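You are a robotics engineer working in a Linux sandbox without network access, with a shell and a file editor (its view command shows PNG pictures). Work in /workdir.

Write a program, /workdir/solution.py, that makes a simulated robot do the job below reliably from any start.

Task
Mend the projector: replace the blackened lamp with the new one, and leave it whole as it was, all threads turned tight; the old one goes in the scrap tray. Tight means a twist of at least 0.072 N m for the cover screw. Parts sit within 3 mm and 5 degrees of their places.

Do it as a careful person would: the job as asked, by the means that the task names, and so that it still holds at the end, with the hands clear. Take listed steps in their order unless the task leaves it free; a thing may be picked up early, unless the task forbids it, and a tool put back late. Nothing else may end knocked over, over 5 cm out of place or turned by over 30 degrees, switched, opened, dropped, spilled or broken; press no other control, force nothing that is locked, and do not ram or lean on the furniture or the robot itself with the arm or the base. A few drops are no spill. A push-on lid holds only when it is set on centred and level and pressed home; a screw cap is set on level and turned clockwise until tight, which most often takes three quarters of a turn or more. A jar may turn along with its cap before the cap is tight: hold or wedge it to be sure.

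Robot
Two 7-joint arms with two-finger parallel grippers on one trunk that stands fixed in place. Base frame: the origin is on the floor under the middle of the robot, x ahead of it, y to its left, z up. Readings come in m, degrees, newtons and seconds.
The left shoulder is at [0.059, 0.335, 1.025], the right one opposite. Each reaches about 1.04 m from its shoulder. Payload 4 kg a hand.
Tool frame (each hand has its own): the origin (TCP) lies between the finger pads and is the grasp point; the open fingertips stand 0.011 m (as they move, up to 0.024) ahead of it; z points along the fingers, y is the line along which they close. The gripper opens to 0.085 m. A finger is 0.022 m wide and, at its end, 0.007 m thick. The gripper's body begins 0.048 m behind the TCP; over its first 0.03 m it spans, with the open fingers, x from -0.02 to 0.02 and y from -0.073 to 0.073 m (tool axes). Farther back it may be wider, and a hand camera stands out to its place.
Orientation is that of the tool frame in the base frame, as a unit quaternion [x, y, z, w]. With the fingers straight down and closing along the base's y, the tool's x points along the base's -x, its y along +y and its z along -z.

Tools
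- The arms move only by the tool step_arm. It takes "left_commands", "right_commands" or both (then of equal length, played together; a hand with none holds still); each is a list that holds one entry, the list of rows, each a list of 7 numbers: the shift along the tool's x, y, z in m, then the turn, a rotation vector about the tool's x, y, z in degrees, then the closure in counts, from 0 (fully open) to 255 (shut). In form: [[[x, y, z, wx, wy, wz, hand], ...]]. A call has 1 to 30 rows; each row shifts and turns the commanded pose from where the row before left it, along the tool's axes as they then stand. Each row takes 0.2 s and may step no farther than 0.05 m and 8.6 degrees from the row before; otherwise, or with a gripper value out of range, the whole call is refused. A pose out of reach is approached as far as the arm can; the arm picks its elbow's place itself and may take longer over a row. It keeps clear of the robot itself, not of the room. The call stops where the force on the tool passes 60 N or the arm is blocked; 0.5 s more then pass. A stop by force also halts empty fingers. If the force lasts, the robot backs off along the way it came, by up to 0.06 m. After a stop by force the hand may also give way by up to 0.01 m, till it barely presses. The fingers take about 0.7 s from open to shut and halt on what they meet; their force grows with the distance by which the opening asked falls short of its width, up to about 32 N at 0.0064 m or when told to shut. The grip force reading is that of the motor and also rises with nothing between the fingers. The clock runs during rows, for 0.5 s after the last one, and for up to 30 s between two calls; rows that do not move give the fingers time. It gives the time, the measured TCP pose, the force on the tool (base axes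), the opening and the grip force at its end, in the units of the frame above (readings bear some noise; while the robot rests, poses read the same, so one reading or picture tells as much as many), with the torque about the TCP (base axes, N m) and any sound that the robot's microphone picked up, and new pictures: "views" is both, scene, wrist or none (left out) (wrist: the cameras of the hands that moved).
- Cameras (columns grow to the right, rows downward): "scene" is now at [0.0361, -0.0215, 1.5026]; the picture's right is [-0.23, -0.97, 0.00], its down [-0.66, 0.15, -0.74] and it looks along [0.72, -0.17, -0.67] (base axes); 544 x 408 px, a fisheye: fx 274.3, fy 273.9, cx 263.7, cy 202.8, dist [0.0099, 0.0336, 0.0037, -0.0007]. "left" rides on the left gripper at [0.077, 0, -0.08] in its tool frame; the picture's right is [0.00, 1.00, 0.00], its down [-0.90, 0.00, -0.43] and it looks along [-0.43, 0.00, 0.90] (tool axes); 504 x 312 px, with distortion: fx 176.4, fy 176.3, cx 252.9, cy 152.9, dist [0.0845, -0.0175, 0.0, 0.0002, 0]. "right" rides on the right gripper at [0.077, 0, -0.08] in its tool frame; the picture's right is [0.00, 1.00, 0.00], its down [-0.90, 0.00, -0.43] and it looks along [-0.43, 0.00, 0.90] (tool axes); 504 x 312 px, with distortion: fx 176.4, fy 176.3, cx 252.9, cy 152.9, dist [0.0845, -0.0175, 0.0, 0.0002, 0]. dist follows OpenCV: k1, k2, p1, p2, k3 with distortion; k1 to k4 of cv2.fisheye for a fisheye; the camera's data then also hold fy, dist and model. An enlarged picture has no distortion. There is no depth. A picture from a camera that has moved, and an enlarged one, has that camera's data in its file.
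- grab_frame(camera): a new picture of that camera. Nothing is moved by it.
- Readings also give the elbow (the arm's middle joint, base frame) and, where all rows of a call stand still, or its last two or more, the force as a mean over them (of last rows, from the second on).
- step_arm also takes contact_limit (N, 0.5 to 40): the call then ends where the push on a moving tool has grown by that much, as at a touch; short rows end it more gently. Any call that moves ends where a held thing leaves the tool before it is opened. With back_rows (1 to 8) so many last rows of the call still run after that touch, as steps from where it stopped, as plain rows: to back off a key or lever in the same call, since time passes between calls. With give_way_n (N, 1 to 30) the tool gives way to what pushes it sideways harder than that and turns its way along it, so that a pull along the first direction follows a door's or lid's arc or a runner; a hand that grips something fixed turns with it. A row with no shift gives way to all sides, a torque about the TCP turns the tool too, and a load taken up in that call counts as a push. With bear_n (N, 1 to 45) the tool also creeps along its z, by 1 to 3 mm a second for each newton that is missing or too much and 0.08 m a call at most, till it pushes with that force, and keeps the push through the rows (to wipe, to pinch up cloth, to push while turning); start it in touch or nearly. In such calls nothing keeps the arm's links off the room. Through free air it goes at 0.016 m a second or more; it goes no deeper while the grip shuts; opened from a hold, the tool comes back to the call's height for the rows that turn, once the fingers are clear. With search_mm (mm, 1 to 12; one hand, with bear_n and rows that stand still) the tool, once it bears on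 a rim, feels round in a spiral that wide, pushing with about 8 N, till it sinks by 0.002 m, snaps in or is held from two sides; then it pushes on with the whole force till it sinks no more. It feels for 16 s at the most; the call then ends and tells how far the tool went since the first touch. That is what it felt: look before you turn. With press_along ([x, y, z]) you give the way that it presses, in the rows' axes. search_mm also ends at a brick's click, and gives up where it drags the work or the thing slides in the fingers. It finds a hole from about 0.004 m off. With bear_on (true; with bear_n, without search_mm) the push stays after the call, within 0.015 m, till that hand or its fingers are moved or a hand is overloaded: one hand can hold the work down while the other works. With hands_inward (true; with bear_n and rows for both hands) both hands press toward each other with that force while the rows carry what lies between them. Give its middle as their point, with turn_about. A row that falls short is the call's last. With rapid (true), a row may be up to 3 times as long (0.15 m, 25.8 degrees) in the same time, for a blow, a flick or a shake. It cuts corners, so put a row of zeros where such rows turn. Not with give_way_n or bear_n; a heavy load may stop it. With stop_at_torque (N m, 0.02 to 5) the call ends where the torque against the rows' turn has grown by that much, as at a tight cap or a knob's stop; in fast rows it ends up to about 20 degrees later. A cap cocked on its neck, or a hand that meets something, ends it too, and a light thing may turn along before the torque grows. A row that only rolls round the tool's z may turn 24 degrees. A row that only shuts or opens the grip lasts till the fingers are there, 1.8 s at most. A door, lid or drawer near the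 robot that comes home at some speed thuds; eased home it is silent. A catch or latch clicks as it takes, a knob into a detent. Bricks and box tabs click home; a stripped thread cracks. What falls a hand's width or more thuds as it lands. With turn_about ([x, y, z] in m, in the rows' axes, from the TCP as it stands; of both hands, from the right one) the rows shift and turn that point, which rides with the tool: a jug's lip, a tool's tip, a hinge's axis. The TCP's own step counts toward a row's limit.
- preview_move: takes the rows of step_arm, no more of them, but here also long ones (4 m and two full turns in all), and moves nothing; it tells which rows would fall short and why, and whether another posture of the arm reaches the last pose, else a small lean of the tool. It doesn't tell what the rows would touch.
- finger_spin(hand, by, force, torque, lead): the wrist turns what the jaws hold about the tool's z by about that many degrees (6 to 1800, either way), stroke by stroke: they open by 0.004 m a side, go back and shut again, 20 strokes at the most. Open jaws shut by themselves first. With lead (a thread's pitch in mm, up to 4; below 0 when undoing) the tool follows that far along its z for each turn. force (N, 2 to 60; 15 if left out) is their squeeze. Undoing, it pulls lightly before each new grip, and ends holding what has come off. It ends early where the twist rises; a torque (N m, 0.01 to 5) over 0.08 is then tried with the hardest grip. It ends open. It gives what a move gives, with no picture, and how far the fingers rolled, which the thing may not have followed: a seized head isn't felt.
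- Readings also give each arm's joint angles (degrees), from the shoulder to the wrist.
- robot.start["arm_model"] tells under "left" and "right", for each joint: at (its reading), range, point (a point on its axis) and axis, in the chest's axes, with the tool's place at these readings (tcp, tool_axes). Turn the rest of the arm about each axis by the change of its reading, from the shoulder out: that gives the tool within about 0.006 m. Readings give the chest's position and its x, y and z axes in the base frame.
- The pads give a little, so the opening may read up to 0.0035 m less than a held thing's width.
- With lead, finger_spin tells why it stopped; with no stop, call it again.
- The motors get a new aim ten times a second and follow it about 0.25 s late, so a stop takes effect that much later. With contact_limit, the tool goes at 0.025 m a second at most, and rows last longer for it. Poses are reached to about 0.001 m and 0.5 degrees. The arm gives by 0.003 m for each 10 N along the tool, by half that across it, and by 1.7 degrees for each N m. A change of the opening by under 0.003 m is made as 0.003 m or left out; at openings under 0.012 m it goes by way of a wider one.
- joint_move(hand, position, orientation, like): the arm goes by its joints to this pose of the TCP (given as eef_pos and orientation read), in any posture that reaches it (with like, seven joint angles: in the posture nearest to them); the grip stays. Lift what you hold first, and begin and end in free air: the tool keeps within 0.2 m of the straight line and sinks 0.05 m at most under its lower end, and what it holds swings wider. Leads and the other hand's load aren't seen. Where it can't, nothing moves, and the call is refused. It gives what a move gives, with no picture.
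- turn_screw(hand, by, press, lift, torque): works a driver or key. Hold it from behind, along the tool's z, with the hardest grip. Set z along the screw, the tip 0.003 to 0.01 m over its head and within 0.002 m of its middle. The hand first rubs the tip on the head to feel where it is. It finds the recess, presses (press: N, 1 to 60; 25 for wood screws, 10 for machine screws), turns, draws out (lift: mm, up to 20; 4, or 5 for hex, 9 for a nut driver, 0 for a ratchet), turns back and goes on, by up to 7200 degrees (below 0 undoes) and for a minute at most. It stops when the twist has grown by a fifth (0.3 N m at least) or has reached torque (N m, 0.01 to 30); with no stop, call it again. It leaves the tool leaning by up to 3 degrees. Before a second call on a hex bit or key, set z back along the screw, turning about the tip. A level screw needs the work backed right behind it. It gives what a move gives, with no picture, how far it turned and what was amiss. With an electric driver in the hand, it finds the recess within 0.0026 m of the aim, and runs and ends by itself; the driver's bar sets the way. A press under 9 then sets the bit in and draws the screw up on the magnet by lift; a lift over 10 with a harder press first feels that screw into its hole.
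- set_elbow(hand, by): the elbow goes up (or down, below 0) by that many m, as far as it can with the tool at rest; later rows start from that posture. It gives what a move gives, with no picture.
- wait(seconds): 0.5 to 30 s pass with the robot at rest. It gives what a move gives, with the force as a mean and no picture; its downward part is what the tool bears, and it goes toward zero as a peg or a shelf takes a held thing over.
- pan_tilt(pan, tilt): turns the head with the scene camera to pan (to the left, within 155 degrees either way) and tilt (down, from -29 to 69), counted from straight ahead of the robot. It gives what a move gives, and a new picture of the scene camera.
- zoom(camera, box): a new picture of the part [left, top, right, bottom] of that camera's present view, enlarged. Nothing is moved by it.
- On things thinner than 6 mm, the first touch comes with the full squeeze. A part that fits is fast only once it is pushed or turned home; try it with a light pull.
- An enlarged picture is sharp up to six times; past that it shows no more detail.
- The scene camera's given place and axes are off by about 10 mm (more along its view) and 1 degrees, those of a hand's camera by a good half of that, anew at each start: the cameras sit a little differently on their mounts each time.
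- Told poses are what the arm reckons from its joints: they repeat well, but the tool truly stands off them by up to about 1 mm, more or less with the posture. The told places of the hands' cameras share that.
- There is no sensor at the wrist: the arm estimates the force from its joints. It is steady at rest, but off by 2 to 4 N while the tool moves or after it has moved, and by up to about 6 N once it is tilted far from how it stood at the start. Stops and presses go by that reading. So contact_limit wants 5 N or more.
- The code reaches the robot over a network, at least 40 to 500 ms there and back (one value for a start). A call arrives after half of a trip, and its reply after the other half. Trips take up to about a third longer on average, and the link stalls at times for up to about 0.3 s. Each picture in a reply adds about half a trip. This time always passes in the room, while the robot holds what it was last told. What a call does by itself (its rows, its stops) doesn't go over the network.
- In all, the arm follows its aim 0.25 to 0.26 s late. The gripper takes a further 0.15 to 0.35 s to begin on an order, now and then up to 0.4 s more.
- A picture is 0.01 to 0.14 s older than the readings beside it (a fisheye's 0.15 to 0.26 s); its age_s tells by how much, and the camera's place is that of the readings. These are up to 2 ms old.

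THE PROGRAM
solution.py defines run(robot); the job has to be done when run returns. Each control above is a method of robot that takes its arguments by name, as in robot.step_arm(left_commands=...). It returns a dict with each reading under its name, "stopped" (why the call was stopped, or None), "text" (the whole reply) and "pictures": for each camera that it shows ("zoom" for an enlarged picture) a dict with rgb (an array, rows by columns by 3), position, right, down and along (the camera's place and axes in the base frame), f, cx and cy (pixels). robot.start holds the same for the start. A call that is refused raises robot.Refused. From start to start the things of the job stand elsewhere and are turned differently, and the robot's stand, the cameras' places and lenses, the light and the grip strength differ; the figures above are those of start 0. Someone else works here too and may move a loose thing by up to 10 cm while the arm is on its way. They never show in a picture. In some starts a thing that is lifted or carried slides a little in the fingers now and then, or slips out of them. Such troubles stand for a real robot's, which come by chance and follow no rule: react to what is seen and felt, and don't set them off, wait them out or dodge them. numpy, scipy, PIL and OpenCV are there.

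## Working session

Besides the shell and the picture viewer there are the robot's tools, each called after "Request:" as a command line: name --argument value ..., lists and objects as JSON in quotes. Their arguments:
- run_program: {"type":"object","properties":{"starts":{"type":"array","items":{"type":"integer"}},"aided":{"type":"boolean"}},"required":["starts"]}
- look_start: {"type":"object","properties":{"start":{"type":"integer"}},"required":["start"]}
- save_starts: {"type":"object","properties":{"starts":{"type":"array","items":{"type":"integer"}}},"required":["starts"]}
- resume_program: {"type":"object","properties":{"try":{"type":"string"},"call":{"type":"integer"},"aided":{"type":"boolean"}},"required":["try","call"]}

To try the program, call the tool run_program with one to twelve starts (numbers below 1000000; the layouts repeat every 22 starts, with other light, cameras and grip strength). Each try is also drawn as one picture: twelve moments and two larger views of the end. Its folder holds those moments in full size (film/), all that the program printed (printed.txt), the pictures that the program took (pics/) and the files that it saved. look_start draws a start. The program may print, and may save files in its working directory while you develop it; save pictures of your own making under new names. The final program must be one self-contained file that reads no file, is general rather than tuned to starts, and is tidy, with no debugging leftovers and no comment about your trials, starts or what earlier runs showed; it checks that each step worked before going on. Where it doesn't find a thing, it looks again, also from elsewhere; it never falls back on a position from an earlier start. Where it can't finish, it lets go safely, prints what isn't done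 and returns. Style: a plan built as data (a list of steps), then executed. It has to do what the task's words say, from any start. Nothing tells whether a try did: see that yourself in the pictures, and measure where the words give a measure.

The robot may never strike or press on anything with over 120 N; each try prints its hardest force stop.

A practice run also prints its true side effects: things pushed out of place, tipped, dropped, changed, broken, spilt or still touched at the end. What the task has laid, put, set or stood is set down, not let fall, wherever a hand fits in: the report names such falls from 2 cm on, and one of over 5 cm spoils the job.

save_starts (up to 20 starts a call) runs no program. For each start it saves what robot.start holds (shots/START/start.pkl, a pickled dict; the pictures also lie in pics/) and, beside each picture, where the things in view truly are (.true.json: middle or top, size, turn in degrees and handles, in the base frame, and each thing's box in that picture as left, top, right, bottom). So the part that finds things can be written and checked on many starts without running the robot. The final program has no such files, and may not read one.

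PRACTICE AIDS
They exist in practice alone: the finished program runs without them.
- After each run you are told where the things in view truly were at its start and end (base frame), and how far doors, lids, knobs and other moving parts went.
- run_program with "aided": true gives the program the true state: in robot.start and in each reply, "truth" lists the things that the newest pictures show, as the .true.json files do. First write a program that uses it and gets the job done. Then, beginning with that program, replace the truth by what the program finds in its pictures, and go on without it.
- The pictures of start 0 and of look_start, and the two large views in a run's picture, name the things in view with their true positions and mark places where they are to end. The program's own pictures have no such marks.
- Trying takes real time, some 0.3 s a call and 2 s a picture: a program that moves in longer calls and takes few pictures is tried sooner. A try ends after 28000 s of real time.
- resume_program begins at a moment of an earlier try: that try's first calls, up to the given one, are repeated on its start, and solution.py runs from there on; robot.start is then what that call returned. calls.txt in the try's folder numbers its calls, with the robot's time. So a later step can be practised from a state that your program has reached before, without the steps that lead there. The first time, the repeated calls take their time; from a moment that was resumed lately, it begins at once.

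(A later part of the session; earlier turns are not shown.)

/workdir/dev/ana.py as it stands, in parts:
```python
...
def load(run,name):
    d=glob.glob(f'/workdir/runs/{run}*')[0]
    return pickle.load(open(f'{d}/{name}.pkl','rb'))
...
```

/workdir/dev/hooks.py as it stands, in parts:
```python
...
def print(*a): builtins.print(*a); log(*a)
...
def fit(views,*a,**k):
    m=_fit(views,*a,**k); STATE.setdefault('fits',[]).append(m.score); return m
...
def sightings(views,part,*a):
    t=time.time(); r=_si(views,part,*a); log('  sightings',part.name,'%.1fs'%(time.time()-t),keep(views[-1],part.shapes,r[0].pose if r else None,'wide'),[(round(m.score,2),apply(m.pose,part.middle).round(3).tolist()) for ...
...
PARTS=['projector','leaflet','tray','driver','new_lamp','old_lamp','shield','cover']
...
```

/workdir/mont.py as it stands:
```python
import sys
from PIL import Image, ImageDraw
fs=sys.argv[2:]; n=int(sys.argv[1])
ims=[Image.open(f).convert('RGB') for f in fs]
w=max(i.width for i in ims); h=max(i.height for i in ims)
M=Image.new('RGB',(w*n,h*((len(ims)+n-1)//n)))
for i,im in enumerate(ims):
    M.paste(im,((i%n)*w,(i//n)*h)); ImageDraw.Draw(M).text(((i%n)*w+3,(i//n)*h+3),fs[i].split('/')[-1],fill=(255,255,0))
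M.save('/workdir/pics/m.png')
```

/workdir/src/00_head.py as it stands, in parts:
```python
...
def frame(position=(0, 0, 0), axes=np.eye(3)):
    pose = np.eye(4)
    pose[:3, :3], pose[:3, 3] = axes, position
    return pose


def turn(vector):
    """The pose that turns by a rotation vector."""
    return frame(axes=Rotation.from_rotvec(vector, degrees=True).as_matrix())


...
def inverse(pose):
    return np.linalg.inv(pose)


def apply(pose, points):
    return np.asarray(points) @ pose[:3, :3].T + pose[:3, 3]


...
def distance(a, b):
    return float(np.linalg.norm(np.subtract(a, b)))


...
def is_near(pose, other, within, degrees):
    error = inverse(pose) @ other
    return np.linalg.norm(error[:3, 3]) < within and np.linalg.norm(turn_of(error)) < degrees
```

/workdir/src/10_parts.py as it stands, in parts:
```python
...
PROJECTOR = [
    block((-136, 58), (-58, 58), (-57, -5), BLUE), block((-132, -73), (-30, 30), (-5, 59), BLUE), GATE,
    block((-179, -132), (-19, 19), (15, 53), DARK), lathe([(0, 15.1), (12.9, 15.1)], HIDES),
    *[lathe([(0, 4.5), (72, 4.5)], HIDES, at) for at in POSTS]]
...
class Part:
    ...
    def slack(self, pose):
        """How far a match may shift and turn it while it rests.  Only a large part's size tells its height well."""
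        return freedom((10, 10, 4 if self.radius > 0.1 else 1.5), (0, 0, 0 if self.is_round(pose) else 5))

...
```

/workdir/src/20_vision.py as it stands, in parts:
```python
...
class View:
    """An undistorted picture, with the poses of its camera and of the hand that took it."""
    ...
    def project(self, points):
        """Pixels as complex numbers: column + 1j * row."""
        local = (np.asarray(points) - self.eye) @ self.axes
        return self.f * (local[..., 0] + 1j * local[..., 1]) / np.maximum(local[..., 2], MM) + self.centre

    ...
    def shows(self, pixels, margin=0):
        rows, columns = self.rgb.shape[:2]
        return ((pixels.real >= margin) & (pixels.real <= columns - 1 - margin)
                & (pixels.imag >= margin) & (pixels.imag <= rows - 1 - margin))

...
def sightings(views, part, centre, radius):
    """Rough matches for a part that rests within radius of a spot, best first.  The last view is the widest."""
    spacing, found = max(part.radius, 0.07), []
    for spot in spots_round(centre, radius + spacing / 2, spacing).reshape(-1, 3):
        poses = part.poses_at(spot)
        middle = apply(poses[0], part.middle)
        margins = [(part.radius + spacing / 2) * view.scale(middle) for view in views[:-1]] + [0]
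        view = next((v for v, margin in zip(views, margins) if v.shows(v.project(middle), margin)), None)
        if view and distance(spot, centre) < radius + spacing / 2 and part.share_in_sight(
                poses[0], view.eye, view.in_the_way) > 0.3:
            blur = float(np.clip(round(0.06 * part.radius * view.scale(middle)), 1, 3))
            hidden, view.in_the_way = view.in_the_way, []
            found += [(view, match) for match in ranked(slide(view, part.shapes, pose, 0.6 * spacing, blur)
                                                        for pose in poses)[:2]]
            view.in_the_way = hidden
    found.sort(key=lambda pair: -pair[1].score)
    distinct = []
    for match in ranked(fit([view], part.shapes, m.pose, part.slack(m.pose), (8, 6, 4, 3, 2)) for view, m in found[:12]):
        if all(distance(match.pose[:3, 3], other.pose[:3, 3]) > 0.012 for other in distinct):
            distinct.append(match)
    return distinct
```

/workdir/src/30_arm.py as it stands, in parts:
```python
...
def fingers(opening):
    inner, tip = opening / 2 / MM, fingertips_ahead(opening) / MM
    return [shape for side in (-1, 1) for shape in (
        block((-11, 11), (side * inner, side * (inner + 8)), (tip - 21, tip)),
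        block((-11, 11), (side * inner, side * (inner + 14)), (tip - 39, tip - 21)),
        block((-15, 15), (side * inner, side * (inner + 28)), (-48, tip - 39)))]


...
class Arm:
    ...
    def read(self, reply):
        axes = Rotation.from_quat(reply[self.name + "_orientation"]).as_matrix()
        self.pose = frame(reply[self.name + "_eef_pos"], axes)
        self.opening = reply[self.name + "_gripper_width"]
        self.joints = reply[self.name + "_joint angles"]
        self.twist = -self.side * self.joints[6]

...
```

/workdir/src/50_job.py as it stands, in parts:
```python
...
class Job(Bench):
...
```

Request:
run_program --starts '[23,24,25,26,28,32,35,38,40,42,43,31]' --aided true

```text
start 23: the program ran to its end; ended at 53 s after 58 calls; force stops 0; side effects: none; picture: runs/038_start23/film.png
truly, at the start (base frame, m): projector middle [0.535, 0.442, 0.81], turned -62.0 degrees; lamp middle [0.819, 0.433, 0.776], turned -78.0 degrees; lamp cover middle [0.562, 0.389, 0.843], turned -62.0 degrees; cover screw middle [0.592, 0.364, 0.882], turned -62.0 degrees; cover screw middle [0.532, 0.414, 0.882], turned -62.0 degrees; scrap tray top [0.437, 0.664, 0.744], turned -56.0 degrees
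truly, at the end (base frame, m): projector middle [0.535, 0.442, 0.81], turned -62.0 degrees; lamp middle [0.819, 0.433, 0.776], turned -78.0 degrees; lamp cover middle [0.562, 0.389, 0.843], turned -62.0 degrees; scrap tray top [0.437, 0.664, 0.744], turned -56.0 degrees; scrap tray middle [0.437, 0.664, 0.752], turned -56.0 degrees; stubby screwdriver middle [0.755, 0.325, 0.764], turned -50.0 degrees
The projector is mended.

start 24: the program ran to its end; ended at 75 s after 59 calls; force stops 0; side effects: none; picture: runs/038_start24/film.png
truly, at the start (base frame, m): projector middle [0.596, 0.149, 0.81], turned -76.0 degrees; lamp middle [0.843, -0.049, 0.752], turned -90.0 degrees; lamp cover middle [0.611, 0.091, 0.843], turned -76.0 degrees; cover screw middle [0.634, 0.06, 0.882], turned -76.0 degrees; cover screw middle [0.587, 0.122, 0.882], turned -76.0 degrees; scrap tray top [0.671, 0.38, 0.744], turned -123.0 degrees; scrap tray middle [0.671, 0.38, 0.752], turned -123.0 degrees
truly, at the end (base frame, m): projector middle [0.596, 0.149, 0.81], turned -76.0 degrees; lamp middle [0.843, -0.049, 0.752], turned -90.0 degrees; lamp cover middle [0.611, 0.091, 0.843], turned -76.0 degrees; cover screw middle [0.634, 0.06, 0.882], turned -76.0 degrees; cover screw middle [0.587, 0.122, 0.882], turned -76.0 degrees; scrap tray top [0.671, 0.38, 0.744], turned -123.0 degrees; scrap tray middle [0.671, 0.38, 0.752], turned -123.0 degrees
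The projector is mended.

start 25: the program crashed; ended at 23 s after 28 calls; force stops 0; side effects: none; picture: runs/038_start25/film.png
truly, at the start (base frame, m): projector middle [0.655, 0.04, 0.81], turned -117.0 degrees; lamp middle [0.842, -0.183, 0.776], turned -92.0 degrees; lamp cover middle [0.628, -0.013, 0.843], turned -117.0 degrees; scrap tray top [0.715, 0.287, 0.744], turned -92.0 degrees; stubby screwdriver middle [0.729, -0.203, 0.764], turned -92.0 degrees
truly, at the end (base frame, m): projector middle [0.655, 0.04, 0.81], turned -117.0 degrees; lamp middle [0.842, -0.183, 0.776], turned -92.0 degrees; lamp cover middle [0.628, -0.013, 0.843], turned -117.0 degrees; cover screw middle [0.631, 0.026, 0.882], turned -117.0 degrees; scrap tray top [0.715, 0.287, 0.744], turned -92.0 degrees; projector board middle [0.722, -0.263, 0.75], turned -92.0 degrees
The projector is mended.
Traceback (most recent call last):
  File "solution.py", line 1468, in run
    if EXPERIMENT: EXPERIMENT(STATE['job'])
                   ~~~~~~~~~~^^^^^^^^^^^^^^
  File "solution.py", line 1478, in EXPERIMENT
    job.go(arm,pose)
    ~~~~~~^^^^^^^^^^
  File "solution.py", line 753, in go
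    arm.travel(pose, self.table + 0.25)
    ~~~~~~~~~~^^^^^^^^^^^^^^^^^^^^^^^^^
  File "solution.py", line 628, in travel
    self.move(above(goal), full_turns())
    ~~~~~~~~~^^^^^^^^^^^^^^^^^^^^^^^^^^^
  File "solution.py", line 591, in move
    raise Trouble(f"the {self.name} arm did not get where it should")
<run_path>.Trouble: the left arm did not get where it should

start 26: the program crashed; ended at 29 s after 28 calls; force stops 0; side effects: none; picture: runs/038_start26/film.png
truly, at the start (base frame, m): projector middle [0.641, 0.046, 0.81], turned -86.0 degrees; lamp middle [0.822, -0.138, 0.776], turned -8.0 degrees; lamp cover middle [0.645, -0.014, 0.843], turned -86.0 degrees; scrap tray top [0.769, 0.275, 0.744], turned -98.0 degrees
truly, at the end (base frame, m): projector middle [0.641, 0.046, 0.81], turned -86.0 degrees; lamp middle [0.822, -0.138, 0.776], turned -8.0 degrees; lamp cover middle [0.645, -0.014, 0.843], turned -86.0 degrees; cover screw middle [0.628, 0.021, 0.882], turned -86.0 degrees; scrap tray top [0.769, 0.275, 0.744], turned -98.0 degrees; projector board middle [0.725, -0.261, 0.75], turned -84.0 degrees
The projector is mended.
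Traceback (most recent call last):
  File "solution.py", line 1468, in run
    if EXPERIMENT: EXPERIMENT(STATE['job'])
                   ~~~~~~~~~~^^^^^^^^^^^^^^
  File "solution.py", line 1478, in EXPERIMENT
    job.go(arm,pose)
    ~~~~~~^^^^^^^^^^
  File "solution.py", line 753, in go
    arm.travel(pose, self.table + 0.25)
    ~~~~~~~~~~^^^^^^^^^^^^^^^^^^^^^^^^^
  File "solution.py", line 628, in travel
    self.move(above(goal), full_turns())
    ~~~~~~~~~^^^^^^^^^^^^^^^^^^^^^^^^^^^
  File "solution.py", line 591, in move
    raise Trouble(f"the {self.name} arm did not get where it should")
<run_path>.Trouble: the left arm did not get where it should

start 28: the program ran to its end; ended at 60 s after 58 calls; force stops 0; side effects: none; picture: runs/038_start28/film.png
truly, at the start (base frame, m): projector middle [0.696, 0.137, 0.81], turned -116.0 degrees; lamp middle [0.73, -0.056, 0.776], turned 50.0 degrees; lamp cover middle [0.67, 0.084, 0.843], turned -116.0 degrees; scrap tray top [0.724, 0.368, 0.744], turned -107.0 degrees; stubby screwdriver middle [0.682, -0.105, 0.764], turned -87.0 degrees
truly, at the end (base frame, m): projector middle [0.696, 0.137, 0.81], turned -116.0 degrees; lamp middle [0.73, -0.056, 0.776], turned 50.0 degrees; lamp cover middle [0.67, 0.084, 0.843], turned -116.0 degrees; scrap tray top [0.724, 0.368, 0.744], turned -107.0 degrees; scrap tray middle [0.724, 0.368, 0.752], turned -107.0 degrees
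The projector is mended.

start 32: the program ran to its end; ended at 49 s after 58 calls; force stops 0; side effects: none; picture: runs/038_start32/film.png
truly, at the start (base frame, m): projector middle [0.523, 0.428, 0.81], turned -45.0 degrees; lamp middle [0.841, 0.478, 0.752], turned 145.0 degrees; lamp cover middle [0.565, 0.386, 0.843], turned -45.0 degrees; cover screw middle [0.601, 0.371, 0.882], turned -45.0 degrees; cover screw middle [0.529, 0.401, 0.882], turned -45.0 degrees; scrap tray top [0.48, 0.657, 0.744], turned -41.0 degrees; scrap tray middle [0.48, 0.657, 0.752], turned -41.0 degrees
truly, at the end (base frame, m): projector middle [0.523, 0.428, 0.81], turned -45.0 degrees; lamp middle [0.841, 0.478, 0.752], turned 145.0 degrees; lamp cover middle [0.565, 0.386, 0.843], turned -45.0 degrees; scrap tray top [0.48, 0.657, 0.744], turned -41.0 degrees; scrap tray middle [0.48, 0.657, 0.752], turned -41.0 degrees; stubby screwdriver middle [0.761, 0.322, 0.764], turned -36.0 degrees
The projector is mended.

start 35: the program ran to its end; ended at 59 s after 58 calls; force stops 0; side effects: none; picture: runs/038_start35/film.png
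truly, at the start (base frame, m): projector middle [0.701, 0.141, 0.81], turned -77.0 degrees; lamp middle [0.594, -0.044, 0.776], turned 70.0 degrees; lamp cover middle [0.714, 0.083, 0.843], turned -77.0 degrees; scrap tray top [0.724, 0.377, 0.744], turned -110.0 degrees; scrap tray middle [0.724, 0.377, 0.752], turned -110.0 degrees
truly, at the end (base frame, m): projector middle [0.701, 0.141, 0.81], turned -77.0 degrees; lamp middle [0.594, -0.044, 0.776], turned 70.0 degrees; lamp cover middle [0.714, 0.083, 0.843], turned -77.0 degrees; scrap tray top [0.724, 0.377, 0.744], turned -110.0 degrees; scrap tray middle [0.724, 0.377, 0.752], turned -110.0 degrees
The projector is mended.

start 38: the program ran to its end; ended at 62 s after 58 calls; force stops 0; side effects: none; picture: runs/038_start38/film.png
truly, at the start (base frame, m): projector middle [0.552, 0.443, 0.81], turned -31.0 degrees; lamp middle [0.675, 0.317, 0.776], turned -106.0 degrees; lamp cover middle [0.603, 0.412, 0.843], turned -31.0 degrees; cover screw middle [0.564, 0.418, 0.882], turned -31.0 degrees; scrap tray top [0.431, 0.69, 0.744], turned -32.0 degrees; scrap tray middle [0.431, 0.69, 0.752], turned -32.0 degrees
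truly, at the end (base frame, m): projector middle [0.552, 0.443, 0.81], turned -31.0 degrees; lamp middle [0.675, 0.317, 0.776], turned -106.0 degrees; lamp cover middle [0.603, 0.412, 0.843], turned -31.0 degrees; cover screw middle [0.564, 0.418, 0.882], turned -31.0 degrees; scrap tray top [0.431, 0.69, 0.744], turned -32.0 degrees; scrap tray middle [0.431, 0.69, 0.752], turned -32.0 degrees; stubby screwdriver middle [0.768, 0.333, 0.764], turned -47.0 degrees
The projector is mended.

start 40: the program ran to its end; ended at 67 s after 57 calls; force stops 0; side effects: none; picture: runs/038_start40/film.png
truly, at the start (base frame, m): projector middle [0.589, 0.144, 0.81], turned -79.0 degrees; lamp middle [0.833, -0.03, 0.752], turned 93.0 degrees; lamp cover middle [0.6, 0.086, 0.843], turned -79.0 degrees; cover screw middle [0.579, 0.118, 0.882], turned -79.0 degrees; scrap tray top [0.681, 0.392, 0.744], turned -110.0 degrees; stubby screwdriver middle [0.671, -0.112, 0.764], turned -86.0 degrees; projector board middle [0.67, -0.172, 0.75], turned -86.0 degrees
truly, at the end (base frame, m): projector middle [0.589, 0.144, 0.81], turned -79.0 degrees; lamp middle [0.833, -0.03, 0.752], turned 93.0 degrees; lamp cover middle [0.6, 0.086, 0.843], turned -79.0 degrees; scrap tray top [0.681, 0.392, 0.744], turned -110.0 degrees; scrap tray middle [0.681, 0.392, 0.752], turned -110.0 degrees
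The projector is mended.

start 42: the program crashed; ended at 32 s after 28 calls; force stops 0; side effects: none; picture: runs/038_start42/film.png
truly, at the start (base frame, m): projector middle [0.693, -0.06, 0.81], turned -78.0 degrees; lamp middle [0.837, -0.314, 0.753], turned -97.0 degrees; lamp cover middle [0.705, -0.118, 0.843], turned -78.0 degrees; scrap tray top [0.676, 0.17, 0.744], turned -100.0 degrees; stubby screwdriver middle [0.672, -0.315, 0.764], turned -95.0 degrees; projector board middle [0.661, -0.374, 0.75], turned -95.0 degrees; scrap tray middle [0.676, 0.17, 0.752], turned -100.0 degrees
truly, at the end (base frame, m): projector middle [0.693, -0.06, 0.81], turned -78.0 degrees; lamp middle [0.837, -0.314, 0.753], turned -97.0 degrees; lamp cover middle [0.705, -0.118, 0.843], turned -78.0 degrees; cover screw middle [0.727, -0.151, 0.882], turned -78.0 degrees; scrap tray top [0.676, 0.17, 0.744], turned -100.0 degrees; projector board middle [0.661, -0.374, 0.75], turned -95.0 degrees; stubby screwdriver middle [0.672, -0.315, 0.764], turned -95.0 degrees
The projector is mended.
Traceback (most recent call last):
  File "solution.py", line 1468, in run
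    if EXPERIMENT: EXPERIMENT(STATE['job'])
                   ~~~~~~~~~~^^^^^^^^^^^^^^
  File "solution.py", line 1478, in EXPERIMENT
    job.go(arm,pose)
    ~~~~~~^^^^^^^^^^
  File "solution.py", line 753, in go
    arm.travel(pose, self.table + 0.25)
    ~~~~~~~~~~^^^^^^^^^^^^^^^^^^^^^^^^^
  File "solution.py", line 628, in travel
    self.move(above(goal), full_turns())
    ~~~~~~~~~^^^^^^^^^^^^^^^^^^^^^^^^^^^
  File "solution.py", line 591, in move
    raise Trouble(f"the {self.name} arm did not get where it should")
<run_path>.Trouble: the left arm did not get where it should

start 43: the program ran to its end; ended at 51 s after 57 calls; force stops 0; side effects: none; picture: runs/038_start43/film.png
truly, at the start (base frame, m): projector middle [0.707, 0.137, 0.81], turned -99.0 degrees; lamp middle [0.715, -0.072, 0.776], turned 23.0 degrees; lamp cover middle [0.697, 0.078, 0.843], turned -99.0 degrees; scrap tray top [0.679, 0.397, 0.744], turned -121.0 degrees; stubby screwdriver middle [0.663, -0.094, 0.764], turned -86.0 degrees; projector board middle [0.662, -0.154, 0.75], turned -86.0 degrees
truly, at the end (base frame, m): projector middle [0.707, 0.137, 0.81], turned -99.0 degrees; lamp middle [0.715, -0.072, 0.776], turned 23.0 degrees; lamp cover middle [0.697, 0.078, 0.843], turned -99.0 degrees; scrap tray top [0.679, 0.397, 0.744], turned -121.0 degrees; scrap tray middle [0.679, 0.397, 0.752], turned -121.0 degrees
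The projector is mended.

start 31: the program ran to its end; ended at 61 s after 58 calls; force stops 0; side effects: none; picture: runs/038_start31/film.png
truly, at the start (base frame, m): projector middle [0.6, 0.134, 0.81], turned -107.0 degrees; lamp middle [0.808, -0.055, 0.768], turned 116.0 degrees; lamp cover middle [0.583, 0.077, 0.843], turned -107.0 degrees; scrap tray top [0.689, 0.415, 0.744], turned -80.0 degrees
truly, at the end (base frame, m): projector middle [0.6, 0.134, 0.81], turned -107.0 degrees; lamp middle [0.808, -0.055, 0.768], turned 116.0 degrees; lamp cover middle [0.583, 0.077, 0.843], turned -107.0 degrees; scrap tray top [0.689, 0.415, 0.744], turned -80.0 degrees; scrap tray middle [0.689, 0.415, 0.752], turned -80.0 degrees
The projector is mended.
```

```bash
cd /workdir && for s in 25 26 42; do grep -v -E "^ +(File|~|\^)" runs/038_start$s/log.txt | sed -n 5,8p | cut -c1-330; done; python3 mont.py 2 runs/038_start25/film/11* runs/038_start42/film/11* runs/038_start26/film/11* shots/1/pics/000_scene.png
```

```text
   21 c27     left 10 {} [0.5361, 0.6587, 1.1051] F [-1.0, -9.2, 1.3] T 0.56 w 0.0849 g 0.1 j [-21, 18, 18, 81, -6, 56, -4] stopped in row 10 (left hand): the arm was blocked (hand on something  stops so far: 1
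   23 c28     left 4 {} [0.5312, 0.6582, 1.1074] F [0.1, -9.8, 1.9] T 0.51 w 0.0849 g 0.1 j [-22, 17, 18, 81, -6, 56, -3] stopped in row 4 (left hand): the arm was blocked (hand on something o stops so far: 2
   23 c28 Traceback (most recent call last):
    if EXPERIMENT: EXPERIMENT(STATE['job'])
   27 c27     left 10 {} [0.5354, 0.6599, 1.1044] F [0.8, -5.6, -0.1] T 0.17 w 0.0853 g 0.0 j [-20, 18, 20, 81, -7, 55, -3] stopped in row 10 (left hand): the arm was blocked (hand on something  stops so far: 1
   29 c28     left 4 {} [0.5314, 0.6601, 1.1063] F [1.1, -5.0, -0.3] T 0.14 w 0.0853 g 0.1 j [-20, 17, 20, 82, -7, 55, -3] stopped in row 4 (left hand): the arm was blocked (hand on something o stops so far: 2
   29 c28 Traceback (most recent call last):
    if EXPERIMENT: EXPERIMENT(STATE['job'])
   30 c27     left 10 {} [0.5852, 0.5458, 1.1102] F [4.6, -9.2, 0.1] T 0.4 w 0.0852 g 0.2 j [-19, 16, 7, 81, -6, 57, -6] stopped in row 8 (left hand): the arm was blocked (hand on something o stops so far: 1
   32 c28     left 11 {} [0.587, 0.5485, 1.1185] F [0.5, -8.4, 2.1] T 0.24 w 0.0847 g 0.0 j [-20, 16, 7, 81, -9, 56, -8] stopped in row 6 (left hand): the arm was blocked (hand on something o stops so far: 2
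   32 c28 Traceback (most recent call last):
    if EXPERIMENT: EXPERIMENT(STATE['job'])
```

View /workdir/pics/m.png

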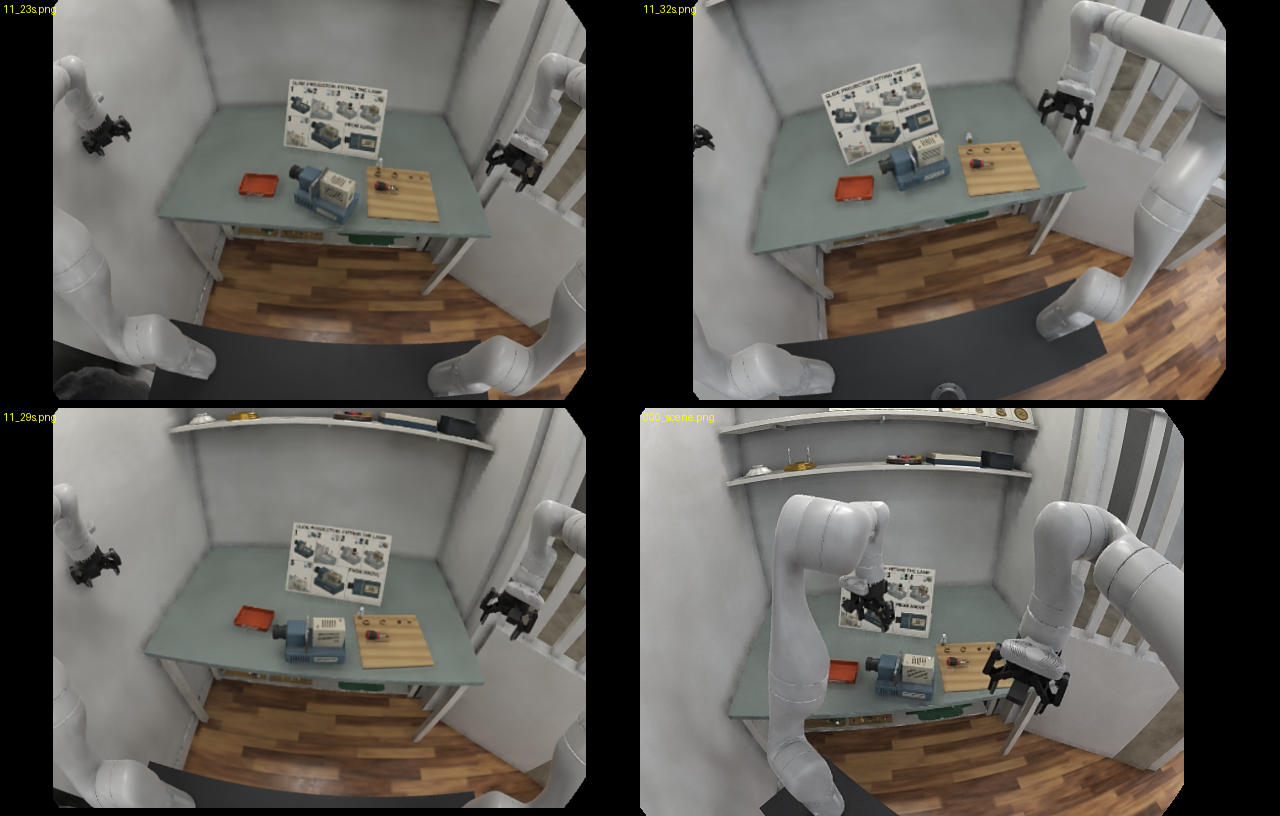

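```bash
cd /workdir && cat > dev/tour.py <<'E'
exec(open('/workdir/dev/off.py').read())
exec(compile(open('/workdir/src/40_bench.py').read(),'b','exec')); exec(compile(open('/workdir/src/50_job.py').read(),'j','exec'))
class Fake:
    start=pickle.load(open('/workdir/shots/0/start.pkl','rb'))
def load_tour(f):
    T=pickle.load(open(f,'rb'))
    for t in T:
        vs=[]
        for d in t['views']:
            v=View(d['pic'],d['hand'],inverse(d['hand'])@d['camera']); v.raw=d['pic']['rgb']; v.in_the_way=[(fingers(0.085),v.hand)]; vs.append(v)
        t['views']=vs
    truth={}
    for t in T: truth.update(t['truth'])
    return T,truth
def true_proj(truth):
    c=truth['lamp cover'][0]; return frame([*c['centre'][:2],.8072])@turn(c['yaw']*Z)
def load_snap(f):
    import io
    job=Job(Fake); PARTS=['projector','leaflet','tray','driver','new_lamp','old_lamp','shield','cover']
    class U(pickle.Unpickler):
        def persistent_load(s,n): return Fake if n=='robot' else job.arms[int(n[3])] if n.startswith('arm') else getattr(job,n)
    d=U(open(f,'rb')).load(); vars(job).update(d['job'])
    for s,v in zip(job.screws,d['screws']): vars(s).update(v)
    for a,v in zip(job.arms,d['arms']): vars(a).update(v)
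    for n,v in d['parts'].items(): vars(getattr(job,n)).update(v)
    return job
E
cat > dev/s1.py <<'E'
exec(open('/workdir/dev/tour.py').read())
job=Job(Fake)
for f in sorted(glob.glob('/workdir/runs/038_*/tour.pkl')):
    T,truth=load_tour(f); P=true_proj(truth); out=[]
    for t in T:
        v=t['views'][-1]; px=v.project(apply(P,job.projector.middle))
        if t['k']==3 or not v.shows(px,10) or distance(v.eye,P[:3,3])>.62: continue
        t0=time.time(); r=sightings([v],job.projector,np.array([.65,0,.75]),.7)
        k=[i for i,m in enumerate(r) if is_near(m.pose,P,.025,10)]
        out.append('%s%d:%s/%.2f(top %.2f,true %.2f)'%(t['arm'][0],t['k'],k[0] if k else '-',r[k[0]].score if k else 0,r[0].score,fit([v],PROJECTOR,P,job.projector.slack(P)).score))
    print(f.split('/')[-2][4:],' '.join(out),'%.1fs'%(time.time()-t0),flush=True)
E
python3 dev/s1.py
```

```text
start23 l0:-/0.00(top 0.56,true 0.73) l1:-/0.00(top 0.53,true 0.59) l2:2/0.46(top 0.63,true 0.47) 0.8s
start24 l0:1/0.65(top 0.80,true 0.60) l1:0/0.75(top 0.75,true 0.75) l2:-/0.00(top 0.68,true 0.66) r0:-/0.00(top 0.40,true 0.70) r1:0/0.89(top 0.89,true 0.90) 0.9s
start28 l0:0/0.83(top 0.83,true 0.83) l1:0/0.86(top 0.86,true 0.82) l2:0/0.62(top 0.62,true 0.57) r0:0/0.86(top 0.86,true 0.86) r1:0/0.90(top 0.90,true 0.90) 0.9s
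start31 l0:1/0.59(top 0.66,true 0.63) l1:0/0.73(top 0.73,true 0.75) l2:1/0.52(top 0.57,true 0.51) r0:-/0.00(top 0.60,true 0.74) r1:0/0.82(top 0.82,true 0.72) 0.9s
start32 l0:0/0.68(top 0.68,true 0.68) l1:-/0.00(top 0.68,true 0.53) l2:0/0.62(top 0.62,true 0.56) 0.8s
start35 l0:0/0.77(top 0.77,true 0.78) l1:0/0.56(top 0.56,true 0.61) l2:1/0.65(top 0.85,true 0.62) r0:-/0.00(top 0.44,true 0.85) r1:0/0.85(top 0.85,true 0.84) 1.0s
start38 l0:2/0.49(top 0.71,true 0.77) l1:-/0.00(top 0.62,true 0.70) l2:0/0.85(top 0.85,true 0.85) 0.8s
start40 l0:0/0.73(top 0.73,true 0.64) l1:1/0.72(top 0.79,true 0.72) l2:-/0.00(top 0.74,true 0.56) r0:-/0.00(top 0.75,true 0.77) r1:0/0.91(top 0.91,true 0.90) 1.0s
start43 l0:0/0.78(top 0.78,true 0.78) l1:0/0.72(top 0.72,true 0.67) l2:0/0.63(top 0.63,true 0.63) r0:-/0.00(top 0.47,true 0.78) r1:0/0.90(top 0.90,true 0.90) 0.8s
```

```bash
cd /workdir && sed -i 's/spacing, found = max(part.radius, 0.07), \[\]/spacing, found = max(0.5 * part.radius, 0.07), []/' src/20_vision.py && python3 dev/s1.py
```

```text
start23 l0:-/0.00(top 0.56,true 0.73) l1:-/0.00(top 0.50,true 0.59) l2:0/0.67(top 0.67,true 0.47) 2.1s
start24 l0:1/0.60(top 0.80,true 0.60) l1:1/0.75(top 0.76,true 0.75) l2:-/0.00(top 0.63,true 0.66) r0:-/0.00(top 0.40,true 0.70) r1:0/0.89(top 0.89,true 0.90) 2.7s
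start28 l0:0/0.83(top 0.83,true 0.83) l1:0/0.86(top 0.86,true 0.82) l2:0/0.61(top 0.61,true 0.57) r0:0/0.86(top 0.86,true 0.86) r1:0/0.90(top 0.90,true 0.90) 2.8s
start31 l0:2/0.64(top 0.69,true 0.63) l1:0/0.73(top 0.73,true 0.75) l2:1/0.52(top 0.78,true 0.51) r0:-/0.00(top 0.63,true 0.74) r1:0/0.83(top 0.83,true 0.72) 2.7s
start32 l0:1/0.68(top 0.70,true 0.68) l1:-/0.00(top 0.68,true 0.53) l2:0/0.65(top 0.65,true 0.56) 2.1s
start35 l0:1/0.77(top 0.84,true 0.78) l1:0/0.56(top 0.56,true 0.61) l2:1/0.65(top 0.84,true 0.62) r0:0/0.84(top 0.84,true 0.85) r1:0/0.84(top 0.84,true 0.84) 2.8s
start38 l0:0/0.77(top 0.77,true 0.77) l1:-/0.00(top 0.75,true 0.70) l2:0/0.85(top 0.85,true 0.85) 2.2s
start40 l0:0/0.69(top 0.69,true 0.64) l1:1/0.72(top 0.79,true 0.72) l2:-/0.00(top 0.74,true 0.56) r0:-/0.00(top 0.77,true 0.77) r1:0/0.91(top 0.91,true 0.90) 2.9s
start43 l0:0/0.78(top 0.78,true 0.78) l1:0/0.73(top 0.73,true 0.67) l2:-/0.00(top 0.50,true 0.63) r0:1/0.79(top 0.80,true 0.78) r1:0/0.90(top 0.90,true 0.90) 2.6s
```

```bash
cd /workdir && ls && wc -l src/* && cat src/00_head* src/10_parts*
```

```text
__pycache__
big.py
build.sh
dev
last.sh
lay.py
lay2.py
lg.sh
mk.sh
mont.py
pics
resume.sh
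runs
shots
solution.py
src
start0
  107 src/00_head.py
  152 src/10_parts.py
  189 src/20_vision.py
  225 src/30_arm.py
  376 src/40_bench.py
  235 src/50_job.py
   48 src/60_plan.py
 1332 total
"""Replace the projector's blackened lamp with the new one.

Everything is found with the two hand cameras, by matching the outlines of the known parts.  The stubby
screwdriver breaks the cover screws loose and gives them their last, tight turn; the fingers spin them out and in.
While they are loose, the screws ride in the holes of the cover.

Lengths are in metres and angles in degrees.  A pose is a 4 x 4 matrix, in the base frame unless said otherwise.
"""
from collections import namedtuple
from functools import lru_cache
from itertools import product

import cv2
import numpy as np
from scipy.linalg import block_diag
from scipy.ndimage import map_coordinates
from scipy.spatial import ConvexHull
from scipy.spatial.transform import Rotation


class Trouble(Exception):
    """A step did not work."""


# ---------------------------------------------------------------------------------------------------- geometry

X, Y, Z = np.eye(3)
MM = 0.001


def frame(position=(0, 0, 0), axes=np.eye(3)):
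    pose = np.eye(4)
    pose[:3, :3], pose[:3, 3] = axes, position
    return pose


def turn(vector):
    """The pose that turns by a rotation vector."""
    return frame(axes=Rotation.from_rotvec(vector, degrees=True).as_matrix())


def turn_of(pose):
    return Rotation.from_matrix(pose[:3, :3]).as_rotvec(degrees=True)


def turned_about(pose, point, vector):
    return frame(point) @ turn(vector) @ frame(-np.asarray(point)) @ pose


def shifted(pose, by):
    return frame(by) @ pose


def inverse(pose):
    return np.linalg.inv(pose)


def apply(pose, points):
    return np.asarray(points) @ pose[:3, :3].T + pose[:3, 3]


def unit(vector):
    return vector / (np.linalg.norm(vector, axis=-1, keepdims=True) + 1e-12)


def distance(a, b):
    return float(np.linalg.norm(np.subtract(a, b)))


def angle_between(a, b):
    return np.degrees(np.arccos(np.clip(np.sum(unit(a) * unit(b), axis=-1), -1, 1)))


def swing_between(a, b):
    """The least rotation vector that takes direction a to direction b."""
    return unit(np.cross(a, b)) * angle_between(a, b)


def bearing(vector):
    return np.degrees(np.arctan2(vector[1], vector[0]))


def wrapped(angle, period=360):
    return (angle + period / 2) % period - period / 2


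def pointing(heading, tilt=0, roll=0):
    """A hand that points down, leans by tilt towards heading and is rolled; unrolled, its camera trails."""
    return frame(axes=Rotation.from_euler("ZYZ", [heading, 180 - tilt, roll], degrees=True).as_matrix())


def gap_between(a, b):
    """How far apart two boxes are at least; each is given by its eight corners."""
    sides_a, sides_b = unit(a[[1, 2, 4]] - a[0]), unit(b[[1, 2, 4]] - b[0])
    axes = np.vstack([sides_a, sides_b, unit(np.cross(sides_a[:, None], sides_b).reshape(9, 3))])
    a, b = a @ axes.T, b @ axes.T
    return np.maximum(a.min(axis=0) - b.max(axis=0), b.min(axis=0) - a.max(axis=0)).max()


def freedom(shifts, turns, axes=np.eye(3)):
    """How far a pose may be off: in millimetres along each axis, and in degrees about it."""
    return block_diag(axes * shifts * MM, axes * np.radians(turns))


def is_near(pose, other, within, degrees):
    error = inverse(pose) @ other
    return np.linalg.norm(error[:3, 3]) < within and np.linalg.norm(turn_of(error)) < degrees


# ---------------------------------------------------------------------------------------------------- the parts

# A tint is a mix of red, green and blue that is higher on a shape than round it.
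DARK, LIGHT = (-.33, -.33, -.33), (.33, .33, .33)
RED, AMBER, BLUE, STEEL = (.8, -1, 0), (.4, 0, -.9), (-1, -.4, 1.2), (1.3, 0, -1)
ANY, HIDES = None, ()  # any edge will do; the shape only hides others


class Shape:
    """A convex body or patch, or a single edge with the tint on its right.  Its points are given in millimetres."""

    def __init__(self, points, tint):
        self.points, self.tint = MM * np.array(points, float), tint
        self.box = np.array(list(product(*zip(self.points.min(axis=0), self.points.max(axis=0)))))
        self.solid = np.linalg.matrix_rank(self.points - self.points[0], 1e-6) == 3
        if self.solid:
            self.faces = np.unique(ConvexHull(self.points).equations.round(7), axis=0) + [0, 0, 0, 0.1 * MM]

    def hides(self, eye, points):
        if not self.solid:
            return np.zeros(len(points), bool)
        start, end = self.faces @ np.append(eye, 1), points @ self.faces[:, :3].T + self.faces[:, 3]
        crossing = start / (start - end + 1e-15)
        enters = np.where(start > 0, np.where(end < 0, crossing, 1), 0).max(axis=1)
        return enters < np.where((start <= 0) & (end > 0), crossing, 1).min(axis=1)


def in_sight(eye, points, in_the_way):
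    """Which of the points can be seen past the (shapes, pose) pairs."""
    seen = np.ones(len(points), bool)
    for shapes, pose in in_the_way:
        back = inverse(pose)
        local_eye, local_points = apply(back, eye), apply(back, points)
        for shape in shapes:
            seen &= ~shape.hides(local_eye, local_points)
    return seen


def lathe(profile, tint, at=(0, 0), squareness=2):
    """A body round the z axis, from (height, radius) pairs."""
    angles = np.linspace(0, 2 * np.pi, 32, endpoint=False)
    ring = np.stack([np.cos(angles), np.sin(angles)], axis=1)
    ring = ring / np.linalg.norm(ring, squareness, axis=1, keepdims=True)
    return Shape([(*(at + radius * way), height) for height, radius in profile for way in ring], tint)


def block(xs, ys, zs, tint=HIDES):
    return Shape(list(product(xs, ys, zs)), tint)


def finger_edges(*edges):
    return [Shape(ends, DARK) for a, b in edges for ends in ([a, b], np.multiply([b, a], [1, -1, 1]))]


def middle_of(shapes):
    corners = np.vstack([shape.box for shape in shapes])
    return (corners.min(axis=0) + corners.max(axis=0)) / 2


# The open fingers as their own camera sees them, in the tool frame.
FINGER_RIMS = finger_edges(
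    [(9.56, -49.3, 9.38), (9.56, -43.7, 9.38)], [(6, -42.5, 11), (-5, -42.5, 11)],
    [(-10.91, -42.5, 3), (-10.91, -42.5, -24)], [(-10.91, -43.5, -26.25), (-10.91, -46, -26.25)],
    [(7, -55.77, -22), (7, -55.77, -11)], [(7, -68.44, -33.77), (7, -62.34, -31.56)])
FINGER_SEAMS = finger_edges(
    [(10.91, -43.95, -23), (10.91, -43.95, 4)], [(10.91, -48.9, -26.36), (10.91, -45.1, -26.36)],
    [(10.91, -49.05, -8), (10.91, -49.05, -24)])

# The projector and all that sits in it share one frame: on the deck, under the middle of the lamp; the lens is to -x.
DECK_HEIGHT, COVER_SKIRT, COVER_TOP, HEAD_HEIGHT = 0.0672, 0.0047, 0.0763, 0.0035
POSTS = [(36.5, 15), (-36.5, -15)]
GATE = block((-73, -66), (-52, 52), (-5, 73))
PROJECTOR = [
    block((-136, 58), (-58, 58), (-57, -5), BLUE), block((-132, -73), (-30, 30), (-5, 59), BLUE), GATE,
    block((-179, -132), (-19, 19), (15, 53), DARK), lathe([(0, 15.1), (12.9, 15.1)], HIDES),
    *[lathe([(0, 4.5), (72, 4.5)], HIDES, at) for at in POSTS]]
DECK = [
    block((-45.4, 45.4), (-23, 23), [0], STEEL), lathe([(12.9, 15.1)], ANY), lathe([(12.9, 8.4)], DARK),
    *[lathe([(72, 4.5)], ANY, at) for at in POSTS], *[shape for shape in PROJECTOR if shape.tint is HIDES]]
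COVER = [
    block((-49.9, 49.9), (-27, 27), (-4.7, 76.3), ANY),
    *[block((x - 1.48, x + 1.48), (-16.9, 16.9), [76.3], DARK) for x in 7.755 * np.arange(-2.5, 3)],
    *[block((-33.6, 33.6), [y], (z - 1.6, z + 1.6), DARK) for y in (-27, 27) for z in 42.2 + 8 * np.arange(-2, 3)]]
SHIELD = [lathe([(0, 19.5), (17.5, 19.5)], DARK), lathe([(17.5, 19.5), (44.6, 19.5)], ANY),
          lathe([(44.6, 19.5), (65.7, 19.5), (66, 18.3)], DARK)]
LAMP_ENDS = [lathe([(0, 6.2), (0.6, 7.75), (16.1, 7.75)], AMBER),
             lathe([(48.9, 12.35), (52.7, 12.35), (55.5, 9.2), (57, 3)], ANY)]
BULB = [(16.1, 9.7), (19.1, 12.35), (48.9, 12.35)]
TRAY = [Shape([(sx * x, sy * y, z) for x, y in ((70, 45), (65, 50)) for sx, sy, z in product((-1, 1), (-1, 1), (0, 25))],
              RED)]
LEAFLET = [block((-150, 150), (-210, 210), (-5, 0), LIGHT)]

# The screwdriver, from its tip along z, and the four lands between the slots in a screw's head.
DRIVER = [
    lathe([(0, 1), (1.5, 2.2), (3.4, 2.9), (15.4, 2.9)], DARK), lathe([(15.4, 2.8), (42.5, 2.8)], HIDES),
    lathe([(42.5, 7), (43.8, 12.3), (45.5, 13.7), (54, 12.6)], RED, squareness=2.4),
    lathe([(54, 12.6), (63.3, 16.7), (77.9, 17.4), (88.9, 16.3)], DARK, squareness=2.4),
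    lathe([(88.9, 16.3), (90, 14.6), (92.9, 8.8), (95.4, 1)], RED, squareness=2.4)]
CROSS = [Shape([(sx * x, sy * y, 0) for x, y in ((.65, .65), (2.75, .65), (2.4, 1.5), (2, 2), (1.5, 2.4), (.65, 2.75))],
               ANY) for sx, sy in product((-1, 1), (-1, 1))]

# How a thing can rest: its pose over the table, and the turns about the vertical that make it look different.
Stance = namedtuple("Stance", "pose turns")
# How it is gripped: its width, the height on its axis where the pads go, the fingertips' least distance from what
# it rests on, the directions of the hand's camera from its axis, and the hand's leans, best first.
Hold = namedtuple("Hold", "width height floor_gap headings leans")


def resting(height, turns, pitch=0):
    return Stance(frame(height * Z) @ turn(pitch * Y), turns)


class Part:
    def __init__(self, name, shapes, stances, hold=None):
        self.name, self.shapes, self.stances, self.hold = name, shapes, stances, hold
        self.middle = middle_of(shapes)
        self.radius = max(np.linalg.norm(shape.points - self.middle, axis=1).max() for shape in shapes)
        self.pose = None  # while it is not known, or the part is in a hand
        self.origin = None  # where it was last picked up

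    @property
    def centre(self):
        return apply(self.pose, self.middle)

    def poses_at(self, spot):
        """The ways in which it can rest on a spot of the table, the least turned first."""
        yaw = 0 if self.pose is None else yaw_of(self.pose)
        return [frame(spot) @ turn((yaw + extra) * Z) @ shifted(pose, -apply(pose, self.middle) * [1, 1, 0])
                for pose, turns in self.stances for extra in turns]

    def is_round(self, pose):
        return is_upright(pose) and len(self.stances[0].turns) == 1

    def slack(self, pose):
        """How far a match may shift and turn it while it rests.  Only a large part's size tells its height well."""
        return freedom((10, 10, 4 if self.radius > 0.1 else 1.5), (0, 0, 0 if self.is_round(pose) else 5))

    def boxes(self, pose):
        return [apply(pose, shape.box) for shape in self.shapes if shape.solid]

    def share_in_sight(self, pose, eye, in_the_way):
        return in_sight(eye, np.vstack(self.boxes(pose)), in_the_way).mean()


def yaw_of(pose):
    return bearing(pose[:3, 1]) - 90


def is_upright(pose):
    return pose[2, 2] > 0.95
```

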